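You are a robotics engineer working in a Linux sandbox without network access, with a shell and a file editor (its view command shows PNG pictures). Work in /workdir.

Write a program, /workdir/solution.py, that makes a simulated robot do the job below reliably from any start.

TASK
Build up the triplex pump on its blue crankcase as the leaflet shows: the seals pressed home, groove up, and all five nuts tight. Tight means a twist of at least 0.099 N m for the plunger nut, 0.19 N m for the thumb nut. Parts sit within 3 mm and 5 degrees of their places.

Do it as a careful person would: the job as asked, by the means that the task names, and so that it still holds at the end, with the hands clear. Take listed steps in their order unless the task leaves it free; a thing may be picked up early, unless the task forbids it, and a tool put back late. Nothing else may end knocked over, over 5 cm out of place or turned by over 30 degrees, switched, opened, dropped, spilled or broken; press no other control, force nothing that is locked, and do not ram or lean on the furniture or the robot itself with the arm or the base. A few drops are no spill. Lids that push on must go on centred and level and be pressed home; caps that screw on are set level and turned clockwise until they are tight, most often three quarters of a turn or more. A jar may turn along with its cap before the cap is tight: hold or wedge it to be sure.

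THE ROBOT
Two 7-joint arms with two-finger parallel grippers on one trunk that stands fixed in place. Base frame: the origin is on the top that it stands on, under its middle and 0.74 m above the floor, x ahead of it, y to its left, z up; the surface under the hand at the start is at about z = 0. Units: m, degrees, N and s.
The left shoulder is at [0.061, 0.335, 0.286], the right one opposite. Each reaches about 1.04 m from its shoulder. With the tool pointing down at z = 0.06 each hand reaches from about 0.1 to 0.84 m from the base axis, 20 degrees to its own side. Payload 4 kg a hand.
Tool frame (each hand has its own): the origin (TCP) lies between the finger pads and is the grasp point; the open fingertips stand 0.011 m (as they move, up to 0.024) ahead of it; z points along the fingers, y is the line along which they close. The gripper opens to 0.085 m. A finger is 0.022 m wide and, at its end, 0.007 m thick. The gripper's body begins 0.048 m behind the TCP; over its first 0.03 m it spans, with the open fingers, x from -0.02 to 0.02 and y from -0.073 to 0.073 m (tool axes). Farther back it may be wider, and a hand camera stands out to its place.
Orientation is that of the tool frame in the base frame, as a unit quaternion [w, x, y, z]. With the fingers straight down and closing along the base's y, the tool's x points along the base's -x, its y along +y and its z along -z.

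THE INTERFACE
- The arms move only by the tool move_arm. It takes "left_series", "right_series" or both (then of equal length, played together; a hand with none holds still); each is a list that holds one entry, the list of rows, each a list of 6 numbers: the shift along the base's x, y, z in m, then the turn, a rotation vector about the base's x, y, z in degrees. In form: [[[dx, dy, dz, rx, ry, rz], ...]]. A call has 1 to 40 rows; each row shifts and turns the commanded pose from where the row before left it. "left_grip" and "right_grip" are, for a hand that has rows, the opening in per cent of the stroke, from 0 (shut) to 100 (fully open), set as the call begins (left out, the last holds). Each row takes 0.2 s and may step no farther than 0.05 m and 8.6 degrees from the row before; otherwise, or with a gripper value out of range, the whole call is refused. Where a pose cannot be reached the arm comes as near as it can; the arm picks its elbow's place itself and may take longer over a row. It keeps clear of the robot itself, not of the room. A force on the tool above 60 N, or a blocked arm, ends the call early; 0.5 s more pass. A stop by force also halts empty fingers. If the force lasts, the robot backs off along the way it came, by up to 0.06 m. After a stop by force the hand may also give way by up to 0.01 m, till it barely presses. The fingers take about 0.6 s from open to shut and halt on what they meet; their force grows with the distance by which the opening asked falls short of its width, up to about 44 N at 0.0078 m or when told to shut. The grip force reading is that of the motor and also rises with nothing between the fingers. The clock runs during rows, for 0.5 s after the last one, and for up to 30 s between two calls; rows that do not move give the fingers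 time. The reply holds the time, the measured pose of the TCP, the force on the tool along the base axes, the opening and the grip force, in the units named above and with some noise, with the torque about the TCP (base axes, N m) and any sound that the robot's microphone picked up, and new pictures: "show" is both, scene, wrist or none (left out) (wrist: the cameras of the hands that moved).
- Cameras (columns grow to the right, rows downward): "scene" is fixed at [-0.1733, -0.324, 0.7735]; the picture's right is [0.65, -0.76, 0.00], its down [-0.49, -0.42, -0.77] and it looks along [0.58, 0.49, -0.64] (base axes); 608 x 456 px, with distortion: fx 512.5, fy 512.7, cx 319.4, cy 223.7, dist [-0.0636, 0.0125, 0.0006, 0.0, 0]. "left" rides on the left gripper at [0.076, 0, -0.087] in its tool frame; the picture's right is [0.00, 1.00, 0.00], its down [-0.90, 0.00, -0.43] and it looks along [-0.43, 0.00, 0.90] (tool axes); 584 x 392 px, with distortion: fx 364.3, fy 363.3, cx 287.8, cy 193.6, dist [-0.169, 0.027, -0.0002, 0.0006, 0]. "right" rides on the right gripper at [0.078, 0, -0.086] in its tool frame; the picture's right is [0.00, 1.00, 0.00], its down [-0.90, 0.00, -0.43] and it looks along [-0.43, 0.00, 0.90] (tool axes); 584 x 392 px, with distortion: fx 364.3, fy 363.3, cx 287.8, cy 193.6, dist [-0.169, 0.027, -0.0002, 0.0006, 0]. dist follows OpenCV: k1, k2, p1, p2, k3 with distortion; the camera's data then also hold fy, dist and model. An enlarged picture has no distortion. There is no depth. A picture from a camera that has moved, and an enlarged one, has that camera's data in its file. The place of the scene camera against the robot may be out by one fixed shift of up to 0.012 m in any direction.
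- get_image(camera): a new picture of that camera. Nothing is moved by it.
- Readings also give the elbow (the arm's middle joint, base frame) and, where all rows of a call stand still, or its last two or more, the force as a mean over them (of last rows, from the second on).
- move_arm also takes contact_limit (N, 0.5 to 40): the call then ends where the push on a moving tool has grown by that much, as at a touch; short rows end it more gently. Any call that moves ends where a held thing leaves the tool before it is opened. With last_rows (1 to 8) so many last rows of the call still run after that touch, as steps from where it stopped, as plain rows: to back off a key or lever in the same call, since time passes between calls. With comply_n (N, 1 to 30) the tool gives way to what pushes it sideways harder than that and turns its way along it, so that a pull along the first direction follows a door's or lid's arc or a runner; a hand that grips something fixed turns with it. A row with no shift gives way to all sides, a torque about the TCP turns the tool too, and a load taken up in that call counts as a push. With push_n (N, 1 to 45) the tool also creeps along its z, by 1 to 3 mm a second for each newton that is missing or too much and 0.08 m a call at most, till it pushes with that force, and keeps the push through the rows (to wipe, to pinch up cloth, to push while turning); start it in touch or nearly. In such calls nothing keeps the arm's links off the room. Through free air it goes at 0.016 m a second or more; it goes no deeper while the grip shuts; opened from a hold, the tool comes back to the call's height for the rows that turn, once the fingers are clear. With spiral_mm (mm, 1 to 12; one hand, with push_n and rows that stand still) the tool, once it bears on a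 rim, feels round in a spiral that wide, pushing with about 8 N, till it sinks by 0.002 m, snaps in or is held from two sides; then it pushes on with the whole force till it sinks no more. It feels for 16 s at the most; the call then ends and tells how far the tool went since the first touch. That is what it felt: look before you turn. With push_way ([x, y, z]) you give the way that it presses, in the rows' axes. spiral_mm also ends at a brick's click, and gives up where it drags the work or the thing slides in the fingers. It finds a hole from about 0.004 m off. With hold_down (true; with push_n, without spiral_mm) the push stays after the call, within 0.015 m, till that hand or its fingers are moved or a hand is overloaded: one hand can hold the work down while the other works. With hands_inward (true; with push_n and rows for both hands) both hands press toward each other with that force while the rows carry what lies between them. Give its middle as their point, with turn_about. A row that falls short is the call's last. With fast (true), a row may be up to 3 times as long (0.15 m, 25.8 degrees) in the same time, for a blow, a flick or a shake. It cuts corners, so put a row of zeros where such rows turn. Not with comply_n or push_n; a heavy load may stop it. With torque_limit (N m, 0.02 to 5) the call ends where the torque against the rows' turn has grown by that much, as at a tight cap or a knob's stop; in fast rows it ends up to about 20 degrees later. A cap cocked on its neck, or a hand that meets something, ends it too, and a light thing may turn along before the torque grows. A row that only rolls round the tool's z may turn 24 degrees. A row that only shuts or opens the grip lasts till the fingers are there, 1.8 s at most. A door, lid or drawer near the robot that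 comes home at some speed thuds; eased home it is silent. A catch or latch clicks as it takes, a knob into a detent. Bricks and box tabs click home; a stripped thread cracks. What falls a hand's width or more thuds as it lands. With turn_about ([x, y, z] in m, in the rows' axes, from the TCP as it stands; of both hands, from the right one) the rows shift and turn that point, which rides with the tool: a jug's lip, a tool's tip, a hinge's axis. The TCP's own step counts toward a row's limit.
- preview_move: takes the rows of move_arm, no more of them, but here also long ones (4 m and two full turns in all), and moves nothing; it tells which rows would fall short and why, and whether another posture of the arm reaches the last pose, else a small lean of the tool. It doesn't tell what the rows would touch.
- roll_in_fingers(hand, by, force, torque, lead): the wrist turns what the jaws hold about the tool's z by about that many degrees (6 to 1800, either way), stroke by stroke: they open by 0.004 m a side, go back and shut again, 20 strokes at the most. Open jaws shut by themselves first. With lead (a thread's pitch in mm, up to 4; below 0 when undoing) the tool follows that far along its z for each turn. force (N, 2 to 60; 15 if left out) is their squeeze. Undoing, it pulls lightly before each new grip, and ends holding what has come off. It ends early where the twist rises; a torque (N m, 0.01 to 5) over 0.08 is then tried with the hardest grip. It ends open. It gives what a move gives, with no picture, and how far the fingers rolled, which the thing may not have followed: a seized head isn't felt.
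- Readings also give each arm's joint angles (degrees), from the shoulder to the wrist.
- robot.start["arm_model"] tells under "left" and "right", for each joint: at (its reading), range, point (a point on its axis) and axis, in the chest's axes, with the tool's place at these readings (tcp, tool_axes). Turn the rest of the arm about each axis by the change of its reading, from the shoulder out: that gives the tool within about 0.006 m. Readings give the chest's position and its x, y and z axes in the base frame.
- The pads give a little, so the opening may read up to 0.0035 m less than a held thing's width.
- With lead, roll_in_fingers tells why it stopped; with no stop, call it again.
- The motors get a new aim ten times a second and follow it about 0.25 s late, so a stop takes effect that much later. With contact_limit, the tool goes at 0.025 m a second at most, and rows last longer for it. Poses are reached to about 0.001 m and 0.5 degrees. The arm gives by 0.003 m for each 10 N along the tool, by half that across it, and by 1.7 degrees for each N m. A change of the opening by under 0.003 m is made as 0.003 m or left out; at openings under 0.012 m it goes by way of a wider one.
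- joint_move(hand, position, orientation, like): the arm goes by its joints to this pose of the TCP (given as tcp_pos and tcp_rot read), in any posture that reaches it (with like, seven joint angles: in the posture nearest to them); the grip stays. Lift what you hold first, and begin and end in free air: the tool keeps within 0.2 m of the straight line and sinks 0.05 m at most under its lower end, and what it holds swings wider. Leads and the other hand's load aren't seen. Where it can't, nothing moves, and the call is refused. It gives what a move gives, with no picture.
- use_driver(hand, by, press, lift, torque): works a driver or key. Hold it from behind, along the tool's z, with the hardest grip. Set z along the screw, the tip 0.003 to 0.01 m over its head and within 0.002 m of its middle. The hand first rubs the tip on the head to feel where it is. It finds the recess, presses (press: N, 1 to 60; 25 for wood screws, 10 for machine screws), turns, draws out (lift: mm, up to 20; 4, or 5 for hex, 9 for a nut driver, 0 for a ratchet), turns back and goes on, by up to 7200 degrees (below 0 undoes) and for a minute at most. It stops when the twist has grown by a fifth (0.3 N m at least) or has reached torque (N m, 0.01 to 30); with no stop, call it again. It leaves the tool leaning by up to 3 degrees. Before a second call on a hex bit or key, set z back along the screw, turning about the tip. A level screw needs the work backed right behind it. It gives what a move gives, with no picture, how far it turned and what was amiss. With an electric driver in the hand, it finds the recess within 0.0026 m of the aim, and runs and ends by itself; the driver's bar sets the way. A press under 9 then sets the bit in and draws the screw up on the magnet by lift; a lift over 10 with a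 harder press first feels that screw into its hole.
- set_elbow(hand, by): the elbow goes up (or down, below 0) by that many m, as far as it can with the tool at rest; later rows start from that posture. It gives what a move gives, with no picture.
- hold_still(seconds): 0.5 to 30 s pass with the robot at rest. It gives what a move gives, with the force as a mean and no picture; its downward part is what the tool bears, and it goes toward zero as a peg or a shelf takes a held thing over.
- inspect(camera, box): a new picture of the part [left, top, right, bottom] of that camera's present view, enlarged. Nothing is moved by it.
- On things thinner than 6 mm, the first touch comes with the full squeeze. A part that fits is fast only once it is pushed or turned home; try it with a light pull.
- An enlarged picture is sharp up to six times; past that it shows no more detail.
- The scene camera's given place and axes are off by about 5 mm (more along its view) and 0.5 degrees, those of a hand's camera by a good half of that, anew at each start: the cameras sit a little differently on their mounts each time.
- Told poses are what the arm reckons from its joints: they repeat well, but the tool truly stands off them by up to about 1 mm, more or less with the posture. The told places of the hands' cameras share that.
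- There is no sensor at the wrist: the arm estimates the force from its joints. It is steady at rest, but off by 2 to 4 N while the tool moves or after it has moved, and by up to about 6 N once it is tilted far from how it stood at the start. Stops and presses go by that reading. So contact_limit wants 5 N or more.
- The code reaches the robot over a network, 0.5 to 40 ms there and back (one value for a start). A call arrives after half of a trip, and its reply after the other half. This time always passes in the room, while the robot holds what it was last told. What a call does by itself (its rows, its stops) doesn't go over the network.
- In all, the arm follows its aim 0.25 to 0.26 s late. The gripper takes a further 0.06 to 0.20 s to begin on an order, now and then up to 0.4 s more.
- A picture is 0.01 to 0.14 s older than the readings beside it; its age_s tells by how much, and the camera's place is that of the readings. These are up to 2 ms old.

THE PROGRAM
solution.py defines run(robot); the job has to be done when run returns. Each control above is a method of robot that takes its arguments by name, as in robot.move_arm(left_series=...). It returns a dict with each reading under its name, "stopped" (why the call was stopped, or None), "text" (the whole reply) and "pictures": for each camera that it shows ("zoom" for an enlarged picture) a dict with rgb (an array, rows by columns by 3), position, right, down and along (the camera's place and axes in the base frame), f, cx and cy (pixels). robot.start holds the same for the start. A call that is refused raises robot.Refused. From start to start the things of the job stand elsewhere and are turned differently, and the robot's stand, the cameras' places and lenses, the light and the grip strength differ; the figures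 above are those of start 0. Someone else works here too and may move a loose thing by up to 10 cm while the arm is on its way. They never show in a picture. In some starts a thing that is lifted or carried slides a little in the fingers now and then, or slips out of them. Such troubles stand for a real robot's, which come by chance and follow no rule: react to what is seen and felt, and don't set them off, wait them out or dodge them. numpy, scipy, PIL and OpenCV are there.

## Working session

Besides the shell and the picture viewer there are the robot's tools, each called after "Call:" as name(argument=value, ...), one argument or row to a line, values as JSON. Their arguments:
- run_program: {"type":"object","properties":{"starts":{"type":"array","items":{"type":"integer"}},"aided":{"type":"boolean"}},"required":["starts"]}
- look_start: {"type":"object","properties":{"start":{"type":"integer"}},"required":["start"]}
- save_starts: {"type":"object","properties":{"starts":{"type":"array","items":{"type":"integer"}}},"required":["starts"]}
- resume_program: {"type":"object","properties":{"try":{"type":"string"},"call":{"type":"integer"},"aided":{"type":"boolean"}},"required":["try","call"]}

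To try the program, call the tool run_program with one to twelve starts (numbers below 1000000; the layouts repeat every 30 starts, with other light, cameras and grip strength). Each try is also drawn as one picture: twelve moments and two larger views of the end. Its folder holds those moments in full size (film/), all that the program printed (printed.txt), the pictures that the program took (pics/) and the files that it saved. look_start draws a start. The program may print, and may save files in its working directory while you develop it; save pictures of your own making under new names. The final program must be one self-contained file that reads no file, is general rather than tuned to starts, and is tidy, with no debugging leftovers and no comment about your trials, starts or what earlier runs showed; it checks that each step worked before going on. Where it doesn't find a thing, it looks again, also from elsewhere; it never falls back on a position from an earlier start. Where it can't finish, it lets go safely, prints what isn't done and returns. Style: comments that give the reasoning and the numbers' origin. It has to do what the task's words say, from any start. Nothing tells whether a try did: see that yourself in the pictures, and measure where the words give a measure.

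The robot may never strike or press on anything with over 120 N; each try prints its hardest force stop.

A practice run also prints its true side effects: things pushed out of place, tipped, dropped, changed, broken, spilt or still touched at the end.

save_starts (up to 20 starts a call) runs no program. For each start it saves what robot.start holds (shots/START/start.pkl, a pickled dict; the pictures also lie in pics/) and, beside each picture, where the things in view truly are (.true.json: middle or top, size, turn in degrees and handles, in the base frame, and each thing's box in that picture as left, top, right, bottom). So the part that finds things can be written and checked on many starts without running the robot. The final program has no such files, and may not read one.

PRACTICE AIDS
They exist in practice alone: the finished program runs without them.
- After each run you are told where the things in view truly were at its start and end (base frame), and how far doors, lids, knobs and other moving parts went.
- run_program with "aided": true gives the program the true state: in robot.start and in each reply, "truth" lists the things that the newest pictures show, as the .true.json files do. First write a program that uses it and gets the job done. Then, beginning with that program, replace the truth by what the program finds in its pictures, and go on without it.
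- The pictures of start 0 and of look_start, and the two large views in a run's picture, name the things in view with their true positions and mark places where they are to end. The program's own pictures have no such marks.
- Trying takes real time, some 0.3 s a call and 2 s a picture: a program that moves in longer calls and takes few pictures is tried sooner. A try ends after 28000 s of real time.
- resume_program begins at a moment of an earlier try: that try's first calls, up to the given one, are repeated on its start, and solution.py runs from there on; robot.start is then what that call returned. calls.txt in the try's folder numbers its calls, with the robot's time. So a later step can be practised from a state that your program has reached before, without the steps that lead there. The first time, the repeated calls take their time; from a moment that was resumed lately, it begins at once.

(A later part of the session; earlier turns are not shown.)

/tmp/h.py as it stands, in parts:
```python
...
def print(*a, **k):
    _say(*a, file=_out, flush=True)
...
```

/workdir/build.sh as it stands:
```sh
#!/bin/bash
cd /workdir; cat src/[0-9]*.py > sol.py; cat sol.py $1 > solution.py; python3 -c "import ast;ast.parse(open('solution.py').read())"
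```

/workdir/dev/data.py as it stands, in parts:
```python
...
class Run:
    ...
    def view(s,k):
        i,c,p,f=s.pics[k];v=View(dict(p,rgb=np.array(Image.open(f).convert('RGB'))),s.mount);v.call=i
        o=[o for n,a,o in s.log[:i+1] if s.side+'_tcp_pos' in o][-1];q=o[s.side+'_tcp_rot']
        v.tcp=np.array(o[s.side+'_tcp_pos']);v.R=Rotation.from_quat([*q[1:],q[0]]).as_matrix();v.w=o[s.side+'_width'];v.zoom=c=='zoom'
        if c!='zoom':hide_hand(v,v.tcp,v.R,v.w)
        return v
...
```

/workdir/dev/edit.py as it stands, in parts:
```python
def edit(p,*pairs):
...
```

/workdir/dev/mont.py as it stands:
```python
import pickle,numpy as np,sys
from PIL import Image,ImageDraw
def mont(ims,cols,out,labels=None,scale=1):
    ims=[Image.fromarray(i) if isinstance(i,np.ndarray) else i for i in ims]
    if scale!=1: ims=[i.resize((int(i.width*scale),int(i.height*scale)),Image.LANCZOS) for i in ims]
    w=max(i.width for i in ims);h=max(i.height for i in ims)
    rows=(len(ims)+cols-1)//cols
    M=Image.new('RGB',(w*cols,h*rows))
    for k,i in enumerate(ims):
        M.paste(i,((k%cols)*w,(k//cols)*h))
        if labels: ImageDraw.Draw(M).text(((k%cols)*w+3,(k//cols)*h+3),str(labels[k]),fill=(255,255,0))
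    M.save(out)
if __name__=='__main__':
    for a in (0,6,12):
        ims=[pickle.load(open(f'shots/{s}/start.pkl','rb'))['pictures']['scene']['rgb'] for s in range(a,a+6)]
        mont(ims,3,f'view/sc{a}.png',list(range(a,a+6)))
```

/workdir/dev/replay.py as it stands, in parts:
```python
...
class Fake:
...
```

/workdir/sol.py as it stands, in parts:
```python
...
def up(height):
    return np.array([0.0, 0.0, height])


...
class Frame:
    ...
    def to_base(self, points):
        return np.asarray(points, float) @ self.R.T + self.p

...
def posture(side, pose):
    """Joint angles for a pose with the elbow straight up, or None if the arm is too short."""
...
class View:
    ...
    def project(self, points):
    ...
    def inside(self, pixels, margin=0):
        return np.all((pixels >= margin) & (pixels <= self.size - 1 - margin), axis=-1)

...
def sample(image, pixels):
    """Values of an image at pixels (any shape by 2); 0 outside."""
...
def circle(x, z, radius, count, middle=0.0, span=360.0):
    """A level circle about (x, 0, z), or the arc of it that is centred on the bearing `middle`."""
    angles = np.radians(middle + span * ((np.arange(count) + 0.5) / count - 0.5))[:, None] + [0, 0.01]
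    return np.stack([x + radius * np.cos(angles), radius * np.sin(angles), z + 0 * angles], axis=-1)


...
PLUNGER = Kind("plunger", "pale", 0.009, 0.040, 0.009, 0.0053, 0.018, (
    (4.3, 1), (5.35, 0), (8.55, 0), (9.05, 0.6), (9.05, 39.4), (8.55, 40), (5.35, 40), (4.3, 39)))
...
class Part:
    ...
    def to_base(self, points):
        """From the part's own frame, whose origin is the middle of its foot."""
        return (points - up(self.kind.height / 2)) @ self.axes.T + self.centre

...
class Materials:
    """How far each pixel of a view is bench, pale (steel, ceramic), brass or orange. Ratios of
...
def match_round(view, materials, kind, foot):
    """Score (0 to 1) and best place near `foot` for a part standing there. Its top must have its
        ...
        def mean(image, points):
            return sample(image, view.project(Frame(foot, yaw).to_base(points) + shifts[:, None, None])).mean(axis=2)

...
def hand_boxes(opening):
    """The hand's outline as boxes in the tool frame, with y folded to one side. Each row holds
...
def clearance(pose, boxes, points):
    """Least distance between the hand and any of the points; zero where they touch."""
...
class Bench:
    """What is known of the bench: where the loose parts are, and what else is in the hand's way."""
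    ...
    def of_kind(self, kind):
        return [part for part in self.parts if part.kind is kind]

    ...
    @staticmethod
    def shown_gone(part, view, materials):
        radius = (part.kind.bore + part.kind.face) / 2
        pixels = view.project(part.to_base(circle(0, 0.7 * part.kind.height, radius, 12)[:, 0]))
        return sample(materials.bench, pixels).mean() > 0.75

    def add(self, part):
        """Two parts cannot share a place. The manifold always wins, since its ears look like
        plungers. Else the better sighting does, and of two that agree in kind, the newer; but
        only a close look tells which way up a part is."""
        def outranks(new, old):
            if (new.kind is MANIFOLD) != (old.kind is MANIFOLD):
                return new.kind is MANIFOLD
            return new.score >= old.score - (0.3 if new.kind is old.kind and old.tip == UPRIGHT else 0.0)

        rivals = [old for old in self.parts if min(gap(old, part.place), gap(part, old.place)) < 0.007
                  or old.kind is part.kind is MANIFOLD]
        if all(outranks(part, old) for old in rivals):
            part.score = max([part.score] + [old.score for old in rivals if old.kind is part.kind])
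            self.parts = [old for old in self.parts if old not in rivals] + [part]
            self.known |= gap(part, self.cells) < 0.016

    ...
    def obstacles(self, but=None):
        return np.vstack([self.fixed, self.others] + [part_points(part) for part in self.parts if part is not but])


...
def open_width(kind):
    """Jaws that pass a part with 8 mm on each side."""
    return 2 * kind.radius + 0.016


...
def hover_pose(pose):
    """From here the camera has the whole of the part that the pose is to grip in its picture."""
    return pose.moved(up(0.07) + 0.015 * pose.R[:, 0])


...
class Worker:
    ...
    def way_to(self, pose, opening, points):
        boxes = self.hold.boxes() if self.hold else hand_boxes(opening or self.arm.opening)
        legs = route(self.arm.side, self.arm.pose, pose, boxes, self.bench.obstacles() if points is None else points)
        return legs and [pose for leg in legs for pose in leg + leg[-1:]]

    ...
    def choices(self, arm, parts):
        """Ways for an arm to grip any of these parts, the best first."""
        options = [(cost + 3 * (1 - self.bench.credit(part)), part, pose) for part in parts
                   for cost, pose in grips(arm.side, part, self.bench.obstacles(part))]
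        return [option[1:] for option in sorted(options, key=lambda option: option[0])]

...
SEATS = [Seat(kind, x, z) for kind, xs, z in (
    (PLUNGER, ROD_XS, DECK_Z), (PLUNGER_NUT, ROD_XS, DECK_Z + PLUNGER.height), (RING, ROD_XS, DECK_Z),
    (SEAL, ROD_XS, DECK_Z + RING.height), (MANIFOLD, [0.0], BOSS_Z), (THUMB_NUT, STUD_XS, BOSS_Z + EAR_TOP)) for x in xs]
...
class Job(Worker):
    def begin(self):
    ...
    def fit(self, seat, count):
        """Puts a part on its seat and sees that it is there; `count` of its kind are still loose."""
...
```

```bash
cd /workdir && for s in 9 10 22 24; do echo == $s; grep -vE '^   #' runs/019_start$s/debug.txt | cut -c1-190 | grep -v -E '^(case|refit)' | head -40; done; tail -22 runs/019_start9/debug.txt | head -12 | cut -c1-200
```

```text
== 9
identify mirror 0/0:105/215~79 90/103:16/248~0 180/-1:218/229~0 90/-74:-60/226~75
TRUE [0.289  0.0041 0.    ] [('plunger seal', [0.289, 0.005, 0.005], 0, -127.0)]
pick mirror [0.2891 0.0068 0.    ] 180 -1 pose 100.0 35.0
Traceback (most recent call last):
  File "solution.py", line 1667, in run
    try: _run(spy)
         ~~~~^^^^^
  File "solution.py", line 1698, in _run
    part = _flip(job)
  File "solution.py", line 1685, in _flip
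    job.pick(MIRROR); job.set_aside()
    ~~~~~~~~^^^^^^^^
  File "solution.py", line 1347, in pick
    self.grip(part, pose)
    ~~~~~~~~~^^^^^^^^^^^^
  File "solution.py", line 1360, in grip
    raise Trouble(f"the fingers did not close on the {part.kind.name}")
<run_path>.Trouble: the fingers did not close on the mirror

real 55 from 12:56:25
== 10
identify mirror 0/0:114/215~76 90/109:3/248~0 180/-0:220/229~0 90/-67:-58/226~74
TRUE [0.2399 0.0438 0.    ] [('plunger seal', [0.24, 0.044, 0.005], 0, 154.0)]
pick mirror [0.2388 0.0459 0.    ] 180 0 pose 120.0 35.0
set down [ 0.2698 -0.0495 -0.0001] 90 200 lean -54.749120528467216 [0.7822 0.0995 0.16  ]
identify mirror 0/-160:64/206~20 90/-159:185/228~20 180/0:60/216~0 90/-159:185/228~20
TRUE [ 0.2698 -0.0495 -0.0001] [('plunger seal', [0.271, -0.05, 0.014], 90, 112.0)]
pick mirror [ 0.2721 -0.0485  0.    ] 90 561 pose 381.43800592973537 35.0
set down [ 0.2398 -0.0794 -0.0001] 0 381 lean -54.92904923973734 [ 0.2073 -0.7286  0.09  ]
FLIPPED
identify seal 0/2:160/267~0 90/109:-3/188~21 180/-2:224/229~0 90/-71:5/194~0
TRUE [ 0.2398 -0.0794 -0.0001] [('plunger seal', [0.241, -0.08, 0.005], 180, 156.0)]
identify seal 0/-0:157/229~0 90/62:-19/247~0 180/-2:194/215~15 90/-106:-27/226~47
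TRUE [ 0.2404 -0.0788  0.    ] [('plunger seal', [0.241, -0.08, 0.005], 180, 156.0)]
pick seal [ 0.241  -0.0808  0.    ] 180 -2 pose 250.0 35.0
hold seal [ 6.3715 -0.     24.3913] -144.8 slid [-0.7012  0.3929 -0.4329] 0.1 share 0.59
set down [ 0.5104  0.4603 -0.0001] 90 250 lean -54.6535912513352 [ 0.6777  0.2088 -0.5836]
identify seal 0/-110:86/217~0 90/-111:224/250~0 180/0:58/207~68 90/-111:224/250~0
TRUE [ 0.5104  0.4603 -0.0001] [('plunger seal', [0.511, 0.46, 0.014], 90, -21.0)]
pick seal [0.5111 0.4609 0.    ] 90 249 pose 428.89305740960435 35.0
hold seal [-7.1412 -0.     22.6789] -55.1 slid [-0.9373  0.2075 -1.2246] -1.0 share 0.69
set down [ 0.5405  0.5202 -0.0001] 0 489 lean -56.06835212952876 [-0.1861 -0.0997 -0.7269]
identify seal 0/-1:257/268~0 90/71:39/194~0 180/1:88/229~131 90/-100:22/188~34
TRUE [ 0.5405  0.5202 -0.0001] [('plunger seal', [0.541, 0.519, 0.005], 0, 54.0)]
pick seal [0.5413 0.5188 0.    ] 0 -1 pose 260.0 0.0
hold seal [ 0.6133  0.     20.7   ] 0.0 slid [-0.5374  0.2164 -0.1405] -0.2 share 0.61
set down [ 0.5405  0.5202 -0.0001] 0 260 lean -0.19814601744784 [-0.1311  0.1826 -0.0074]
UPRIGHT AGAIN
TRUE [0.5408 0.5203 0.0752] [('plunger seal', [0.54, 0.521, 0.005], 0, 55.0)]
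real 165 from 12:56:24
== 22
identify mirror 0/-1:136/217~62 90/-2:-44/225~56 180/0:226/233~0 90/-7:-57/226~59
TRUE [ 0.3215 -0.3699  0.    ] [('plunger seal', [0.321, -0.37, 0.005], 0, 145.0)]
pick mirror [ 0.3198 -0.3705  0.    ] 180 0 pose 170.0 35.0
set down [ 0.4166 -0.5728 -0.0002] 90 210 lean -55.06586719774407 [-0.1303  0.1919  0.332 ]
identify mirror 0/-150:61/207~19 90/-149:202/229~16 180/0:81/219~0 90/-149:201/228~16
TRUE [ 0.4166 -0.5728 -0.0002] [('plunger seal', [0.42, -0.578, 0.014], 90, 121.0)]
pick mirror [ 0.4195 -0.5771  0.    ] 90 211 pose 390.89556483163 35.0
set down [ 0.4166 -0.5728 -0.0002] 0 391 lean -54.719141036775 [-0.3811  0.1073  1.0017]
FLIPPED
identify seal 0/3:152/267~0 90/150:-23/187~21 180/-1:222/229~0 90/-26:-9/193~0
TRUE [ 0.4166 -0.5728 -0.0002] [('plunger seal', [0.416, -0.573, 0.005], 180, -153.0)]
identify seal 0/-0:167/234~0 90/143:-34/225~40 180/-2:201/216~13 90/-20:-14/246~0
TRUE [ 0.4151 -0.5728  0.    ] [('plunger seal', [0.416, -0.573, 0.005], 180, -153.0)]
pick seal [ 0.4149 -0.573   0.    ] 180 -2 pose 150.0 35.0
hold seal [ 5.9496 -0.     24.8599] -145.1 slid [-0.3972  0.7782 -0.6439] 0.1 share 0.5
set down [ 0.4166 -0.5728 -0.0002] 90 210 lean -55.05625767947291 [ 0.4409 -0.2994 -0.3529]
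identify seal 0/-150:-173/228~0 90/-7:-119/204~47 180/0:-199/216~33 90/129:-48/144~0
TRUE [ 0.4166 -0.5728 -0.0002] [('plunger seal', [0.405, -0.551, 0.014], 90, -61.0)]
TROUBLE the seal is not where it was seen
stray [ 0.4044 -0.5504  0.    ] 0.9090908765792847
identify seal 0/-0:-227/281~0 90/29:115/146~0 180/-0:-239/233~50 90/-151:136/152~0
TRUE [ 0.4044 -0.5504  0.    ] [('plunger seal', [0.405, -0.551, 0.014], 90, -61.0)]
identify seal 0/-151:100/221~0 90/-151:242/247~0 180/1:72/208~57 90/-151:242/247~0
TRUE [ 0.4044 -0.5514  0.    ] [('plunger seal', [0.405, -0.551, 0.014], 90, -61.0)]
pick seal [ 0.4042 -0.5508  0.    ] 90 569 pose 388.6080467634881 35.0
hold seal [-6.5536  0.     22.4107] -55.3 slid [-0.478   0.6146 -0.9957] -0.3 share 0.69
set down [ 0.4166 -0.5728 -0.0002] 0 389 lean -55.65552227087355 [-0.0596  0.2147  1.168 ]
identify seal 0/-1:264/268~0 90/153:-12/186~30 180/1:70/227~130 90/-26:10/192~0
TRUE [ 0.4166 -0.5728 -0.0002] [('plunger seal', [0.416, -0.573, 0.005], 0, -108.0)]
pick seal [ 0.4144 -0.5734  0.    ] 0 -1 pose 150.0 0.0
hold seal [ 0.7421 -0.     20.999 ] 0.1 slid [ 0.1942  0.6144 -0.8374] 0.3 share 0.64
set down [ 0.4166 -0.5728 -0.0002] 0 150 lean 0.4137609976473584 [-0.0475 -0.4855  0.8982]
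UPRIGHT AGAIN
TRUE [ 0.416  -0.572   0.0756] [('plunger seal', [0.418, -0.573, 0.005], 0, -107.0)]
real 175 from 12:56:18
== 24
identify mirror 0/-0:124/216~69 90/-4:-60/225~74 180/1:228/235~0 90/-7:-67/225~72
TRUE [ 0.4934 -0.4036  0.    ] [('plunger seal', [0.495, -0.404, 0.005], 0, 130.0)]
pick mirror [ 0.4934 -0.4049  0.    ] 180 1 pose 170.0 35.0
set down [ 0.4801 -0.4669 -0.0001] 90 230 lean -54.94732397994588 [ 0.3255 -0.5834  0.005 ]
identify mirror 0/-130:38/206~21 90/-131:186/229~22 180/-0:62/216~0 90/-131:186/229~22
TRUE [ 0.4801 -0.4669 -0.0001] [('plunger seal', [0.478, -0.465, 0.014], 90, -41.0)]
pick mirror [ 0.4775 -0.4654  0.    ] 90 229 pose 409.36939373368483 35.0
set down [ 0.4589 -0.4882 -0.0001] 0 409 lean -54.85088170630641 [ 0.6013 -0.1172  1.3666]
FLIPPED
identify seal 0/3:146/267~0 90/164:-17/187~20 180/-1:212/229~1 90/-17:5/193~0
TRUE [ 0.4589 -0.4882 -0.0001] [('plunger seal', [0.46, -0.488, 0.005], 180, -80.0)]
identify seal 0/1:139/234~0 90/152:-28/225~41 180/-1:196/215~14 90/-10:-13/247~0
TRUE [ 0.4589 -0.4882  0.    ] [('plunger seal', [0.46, -0.488, 0.005], 180, -80.0)]
pick seal [ 0.459  -0.4884  0.    ] 180 -1 pose 160.0 35.0
hold seal [ 6.848   0.     23.8929] -145.0 slid [-0.1022  1.4399 -1.0192] 0.0 share 0.57
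set down [ 0.4589 -0.4882 -0.0001] 90 220 lean -54.966007623456505 [ 0.269   0.4379 -0.0908]
identify seal 0/-140:103/218~0 90/-140:224/250~0 180/0:58/207~61 90/-140:225/250~0
TRUE [ 0.4589 -0.4882 -0.0001] [('plunger seal', [0.458, -0.487, 0.014], 90, 130.0)]
pick seal [ 0.4579 -0.4874  0.    ] 90 580 pose 399.6216635161834 35.0
hold seal [-6.9592 -0.     22.5774] -55.3 slid [ 0.2239  0.2757 -0.84  ] -0.3 share 0.66
set down [ 0.4589 -0.5306 -0.0001] 0 400 lean -55.636515424487996 [0.0111 0.1833 1.3636]
identify seal 0/-1:261/268~0 90/151:4/187~33 180/0:65/230~141 90/-37:30/193~0
TRUE [ 0.4589 -0.5306 -0.0001] [('plunger seal', [0.458, -0.531, 0.005], 0, 115.0)]
pick seal [ 0.4568 -0.5317  0.    ] 0 -1 pose 150.0 0.0
TROUBLE the part slipped from the fingers
identify seal 0/-1:262/268~0 90/143:1/187~32 180/0:72/229~140 90/-44:21/191~0
TRUE [ 0.4583 -0.5332  0.    ] [('plunger seal', [0.458, -0.533, 0.005], 0, 100.0)]
pick seal [ 0.4566 -0.5329  0.    ] 0 -1 pose 150.0 0.0
TROUBLE the fingers did not close on the seal
identify seal 0/-1:258/267~0 90/54:17/192~0 180/1:83/228~130 90/-126:-6/187~34
TRUE [ 0.5403 -0.4811  0.    ] [('plunger seal', [0.541, -0.48, 0.005], 0, 103.0)]
pick seal [ 0.5395 -0.4821  0.    ] 0 -1 pose 230.0 0.0
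hold seal [ 0.3868  0.     20.1993] 0.1 slid [-0.2726 -0.01   -0.3798] 0.1 share 0.66
set down [ 0.5225 -0.5093 -0.0001] 0 230 lean 0.18428727642890408 [ 0.4795 -0.1213  0.1715]
UPRIGHT AGAIN
TRUE [ 0.5221 -0.5094  0.0744] [('plunger seal', [0.525, -0.508, 0.005], 0, 103.0)]
real 187 from 12:56:23
identify mirror 0/0:105/215~79 90/103:16/248~0 180/-1:218/229~0 90/-74:-60/226~75
TRUE [0.289  0.0041 0.    ] [('plunger seal', [0.289, 0.005, 0.005], 0, -127.0)]
pick mirror [0.2891 0.0068 0.    ] 180 -1 pose 100.0 35.0
   #35 move_ l15 t74.8 p[ 0.2902 -0.0011  0.0277] F[ 1.3 -0.8 -1.9] Tz0.22 w0.0447 q[63 58  1 79 10 77 12] 
   #36 move_ l1 t76.5 p[ 0.2902 -0.0011  0.0278] F[ 1.4 -0.9 -1.9] Tz0.24 w0.0 q[63 58  1 79 10 77 12] 
Traceback (most recent call last):
  File "solution.py", line 1667, in run
    try: _run(spy)
         ~~~~^^^^^
  File "solution.py", line 1698, in _run
    part = _flip(job)
  File "solution.py", line 1685, in _flip
```

```bash
cd /workdir && cat > /tmp/q.py <<'EOF'
from data import *
r=Run('018_start20')
seen={}
for i,(n,a,o) in enumerate(r.log[:80]):
    for t in o.get('truth',[]):
        if t['name']=='ceramic plunger' and t['centre'][2]<.03:
            seen.setdefault(tuple(t['centre'][:2]),[]).append(i)
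for k,v in seen.items(): print(k,v[0],v[-1],len(v))
print([ (i,c) for i,c,p,f in r.pics[:30]])
EOF
cp /tmp/q.py dev/q.py; python3 dev/q.py; grep -n -E '^(pick|identify)' runs/018_start20/debug.txt | head -8
```

```text
(0.255, -0.044) 0 37 38
(0.315, -0.012) 0 52 53
(0.386, -0.314) 0 75 76
(0.386, -0.315) 76 76 1
[(7, 'right'), (9, 'right'), (11, 'right'), (13, 'right'), (15, 'right'), (18, 'right'), (20, 'right'), (22, 'right'), (24, 'right'), (28, 'right'), (30, 'right'), (32, 'right'), (34, 'right'), (35, 'zoom'), (40, 'right'), (41, 'zoom'), (46, 'right'), (47, 'zoom'), (49, 'right'), (50, 'zoom'), (55, 'right'), (56, 'zoom'), (61, 'right'), (62, 'zoom'), (66, 'right'), (67, 'zoom'), (69, 'right'), (73, 'right'), (74, 'zoom'), (79, 'right')]
24:identify plunger 0/1:136/149~0 90/157:-30/119~0
25:pick plunger [ 0.2546 -0.0454  0.    ] 0 1 pose 240.0 0.0
38:identify plunger 0/0:139/148~0 90/49:-39/134~3
39:pick plunger [ 0.3137 -0.0133  0.    ] 0 0 pose 230.0 0.0
60:identify plunger 0/0:125/147~0 90/84:-24/119~0
61:pick plunger [ 0.3843 -0.3147  0.    ] 0 0 pose 170.0 0.0
74:identify plunger nut 0/0:67/117~0 90/55:-25/92~14 180/-0:-2/156~26 90/-120:-14/123~6
75:pick plunger nut [ 0.2347 -0.0801  0.    ] 0 0 pose 230.0 0.0
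```

```bash
cd /workdir && cat > dev/q.py <<'EOF'
from data import *
r=Run('018_start20')
P=np.array([0.386,-0.314,0])
ims=[]
for k in range(12):
    v=r.view(k)
    if v.zoom: continue
    px=v.project(P+up(.04))
    if v.inside(px,0):
        m=Materials(v);p=match_round(v,m,PLUNGER,P)
        print(k,v.call,px.round(),round(p.score,2),p.place,'hidden',v.hidden[int(px[1]),int(px[0])])
        x,y=px.astype(int);ims.append(cv2.resize(np.pad(v.rgb,((50,50),(50,50),(0,0)))[y:y+100,x:x+100],(300,300),interpolation=cv2.INTER_CUBIC))
Image.fromarray(np.hstack(ims)).save('/tmp/q.png')
EOF
python3 dev/q.py
```

```text
0 7 [297.  27.] 0.95 [ 0.3844 -0.314   0.    ] hidden False
1 9 [309.  38.] 0.98 [ 0.3844 -0.314   0.    ] hidden False
2 11 [408. 220.] 0.32 [ 0.386 -0.314  0.   ] hidden False
3 13 [219. 273.] 0.96 [ 0.3844 -0.314   0.    ] hidden False
4 15 [185.  77.] 0.94 [ 0.3844 -0.314   0.    ] hidden False
5 18 [440. 198.] 0.97 [ 0.3844 -0.314   0.    ] hidden False
8 24 [317. 274.] 0.94 [ 0.3844 -0.314   0.    ] hidden False
11 32 [473. 218.] 0.97 [ 0.3844 -0.314   0.    ] hidden False
```

View /tmp/q.png

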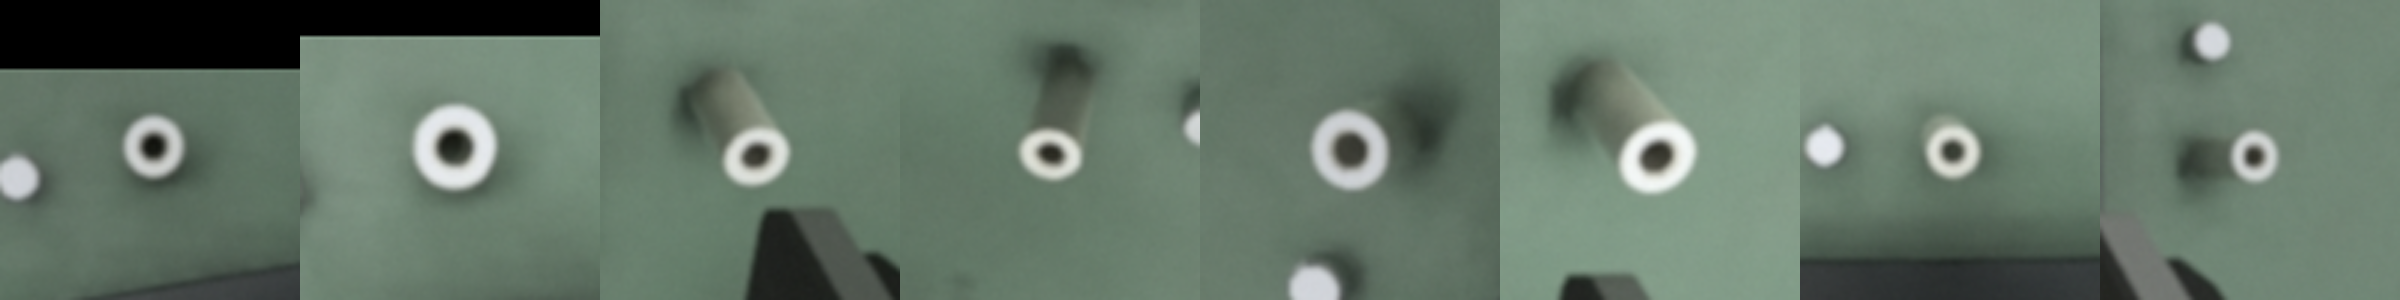

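```bash
cd /workdir && cat dev/replay.py
```

```text
"""Feeds a logged run's replies to the current code; stops (raises End) at a given call."""
from data import *
import sol
class End(Exception): pass
class Fake:
    class Refused(Exception): pass
    def __init__(s,r,upto):
        s.r=r;s.k=0;s.upto=upto;s.files={(i,c):f for i,c,p,f in r.pics}
        s.start=dict(r.log[0][2]);s.start['pictures']={c:dict(p,rgb=np.array(Image.open(f'{r.d}/pics/000_{c}.png').convert('RGB'))) for c,p in s.start['pictures'].items()} if glob.glob(r.d+'/pics/000_*') else pickle.load(open(f"shots/{r.d.split('start')[1]}/start.pkl",'rb'))['pictures']
    def __getattr__(s,name):
        def call(**k):
            s.k+=1
            if s.k>s.upto or s.k>=len(s.r.log): raise End()
            n,a,o=s.r.log[s.k]
            if n!=name: print('DIVERGES at',s.k,n,name); raise End()
            o=dict(o);o['pictures']={c:dict(p,rgb=np.array(Image.open(s.files[s.k,c]).convert('RGB'))) for c,p in o['pictures'].items()}
            return o
        return call
def begun(name):
    r=Run(name);f=Fake(r,10**9);job=Job(f);job.begin();return job,r,f
def plan_view(job,extra=(),out='view/a.png'):
    im=np.full((660,960,3),255,np.uint8);px=lambda p:(int((.9-p[1])*600),int((.9-p[0])*600))
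    for p in job.bench.obstacles():
        if p[2]<.29: cv2.circle(im,px(p),1,(0,int(min(p[2],.25)*900),int(255-min(p[2],.25)*900)),-1)
    for e,c in zip(extra,((255,0,0),(255,170,170),(0,0,0))):
        for p in e: cv2.circle(im,px(p),3,c,-1)
    Image.fromarray(im).save(out)
```

```bash
cd /workdir && cat > dev/q.py <<'EOF'
from replay import *
import io,contextlib
r=Run('018_start20');f=Fake(r,62);job=Job(f)
with contextlib.redirect_stdout(io.StringIO()):
    job.begin()
    for s in SEATS[:2]:
        job.bench.kinds={q.kind for q in SEATS};job.fit(s,3)
print(f.k,[(p.kind.name,p.place,round(p.score,2)) for p in job.bench.of_kind(PLUNGER)])
arm=job.arm;print(arm.pose.p,arm.pose.yaw,arm.pose.lean,posture(arm.side,arm.pose))
for a in (job.main,job.spare):
    ch=job.choices(a,job.bench.of_kind(PLUNGER));print(a.side,[(p.yaw,p.lean) for _,p in ch])
for part,pose in job.choices(arm,job.bench.of_kind(PLUNGER)):
    h=hover_pose(pose);print(pose.yaw,pose.lean,job.way_to(h,open_width(PLUNGER),None) is not None, clearance(arm.pose,hand_boxes(.034),job.bench.obstacles()),clearance(h,hand_boxes(.034),job.bench.obstacles()))
print([(p.kind.name,p.place[:2].round(3),round(p.score,2)) for p in job.bench.parts])
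EOF
python3 dev/q.py
```

```text
62 []
[ 0.5197 -0.2289  0.1844] 225.0 20.0 [18.2139 40.9624  0.     73.1342  8.9163 83.9763 24.4358]
right []
left []
[('brass ring', array([ 0.758, -0.371]), 0.79), ('seal', array([ 0.751, -0.442]), 0.75), ('brass ring', array([ 0.612, -0.62 ]), 0.97), ('plunger nut', array([-0.012, -0.349]), 0.66), ('plunger nut', array([ 0.221, -0.152]), 0.94), ('thumb nut', array([ 0.24 , -0.254]), 0.91), ('plunger nut', array([ 0.418, -0.345]), 0.97), ('brass ring', array([ 0.362, -0.53 ]), 0.9), ('manifold', array([ 0.641, -0.303]), 0.98), ('seal', array([ 0.595, -0.424]), 0.87), ('seal', array([ 0.375, -0.45 ]), 0.82), ('thumb nut', array([ 0.371, -0.146]), 0.96), ('plunger nut', array([ 0.235, -0.08 ]), 0.96)]
```

```bash
cd /workdir && cat > dev/q.py <<'EOF'
from replay import *
import io,contextlib,sys
r=Run('018_start20');f=Fake(r,62);job=Job(f)
ob=Bench.observe;P=np.array([0.386,-0.314,0])
def observe(s,v):
    old=[p for p in s.parts if np.linalg.norm(p.place-P)<.03]
    m=ob(s,v)
    sys.stderr.write(f"{f.k} {[(p.kind.name,p.place[:2].round(3),round(p.score,2)) for p in s.parts if np.linalg.norm(p.place-P)<.03]} gone? {[s.shown_gone(p,v,m) for p in old]} {v.project(P+up(.03)).round()}\n")
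    return m
Bench.observe=observe
with contextlib.redirect_stdout(io.StringIO()):
    job.begin()
    for s in SEATS[:2]:
        job.bench.kinds={q.kind for q in SEATS};job.fit(s,3)
EOF
python3 dev/q.py
```

```text
15 [('plunger', array([ 0.385, -0.314]), 0.95)] gone? [] [297.  27.]
15 [('plunger', array([ 0.385, -0.314]), 0.98)] gone? [np.False_] [308.  38.]
15 [('plunger', array([ 0.384, -0.314]), 0.98)] gone? [np.False_] [404. 214.]
15 [('plunger', array([ 0.386, -0.315]), 0.98)] gone? [np.False_] [220. 267.]
15 [('plunger', array([ 0.385, -0.314]), 0.98)] gone? [np.False_] [188.  75.]
20 [('plunger', array([ 0.385, -0.314]), 0.98)] gone? [np.False_] [458. 462.]
22 [('plunger', array([ 0.385, -0.314]), 0.98)] gone? [np.False_] [449. 427.]
24 [('plunger', array([ 0.385, -0.315]), 0.98)] gone? [np.False_] [316. 273.]
28 [('plunger', array([ 0.385, -0.315]), 0.98)] gone? [np.False_] [181.  -8.]
30 [('plunger', array([ 0.385, -0.315]), 0.98)] gone? [np.False_] [449. -19.]
32 [('plunger', array([ 0.384, -0.314]), 0.98)] gone? [np.False_] [469. 218.]
34 [] gone? [np.True_] [572. 371.]
49 [] gone? [] [563. 380.]
```

```bash
cd /workdir && cat > dev/e.py <<'EOF'
from edit import edit
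edit('50_space.py',(("    def shown_gone(part, view, materials):","    def add(self, part):"),'''    def shown_gone(part, view, materials):
        """Whether there is bench in place of both its body and its top; glossy flanks mirror the bench."""
        kind = part.kind
        rings = np.array([circle(0, k * kind.height, (kind.bore + kind.face) / 2, 12)[:, 0] for k in (0.7, 1.0)])
        return sample(materials.bench, view.project(part.to_base(rings))).mean(axis=1).min() > 0.75

'''))
EOF
cat dev/edit.py; python3 dev/e.py; ./build.sh dev/harness.py; grep -n -A9 'def shown_gone' sol.py; python3 dev/q.py 2>&1 | tail -3
```

```text
def edit(p,*pairs):
    p='/workdir/src/'+p; s=open(p).read()
    for a,b in pairs:
        if isinstance(a,tuple):
            i=s.index(a[0]); j=s.index(a[1],i) if a[1] else len(s); s=s[:i]+b+s[j:]
        else:
            assert a in s,(p,a); s=s.replace(a,b)
    open(p,'w').write(s)
828:    def shown_gone(part, view, materials):
829-        """Whether there is bench in place of both its body and its top; glossy flanks mirror the bench."""
830-        kind = part.kind
831-        rings = np.array([circle(0, k * kind.height, (kind.bore + kind.face) / 2, 12)[:, 0] for k in (0.7, 1.0)])
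832-        return sample(materials.bench, view.project(part.to_base(rings))).mean(axis=1).min() > 0.75
833-
834-    def add(self, part):
835-        """Two parts cannot share a place. The manifold always wins, since its ears look like
836-        plungers. Else the better sighting does, and of two that agree in kind, the newer; but
837-        only a close look tells which way up a part is."""
32 [('plunger', array([ 0.384, -0.314]), 0.98)] gone? [np.False_] [469. 218.]
34 [('plunger', array([ 0.384, -0.314]), 0.98)] gone? [np.False_] [572. 371.]
49 [('plunger', array([ 0.384, -0.314]), 0.98)] gone? [np.False_] [563. 380.]
```

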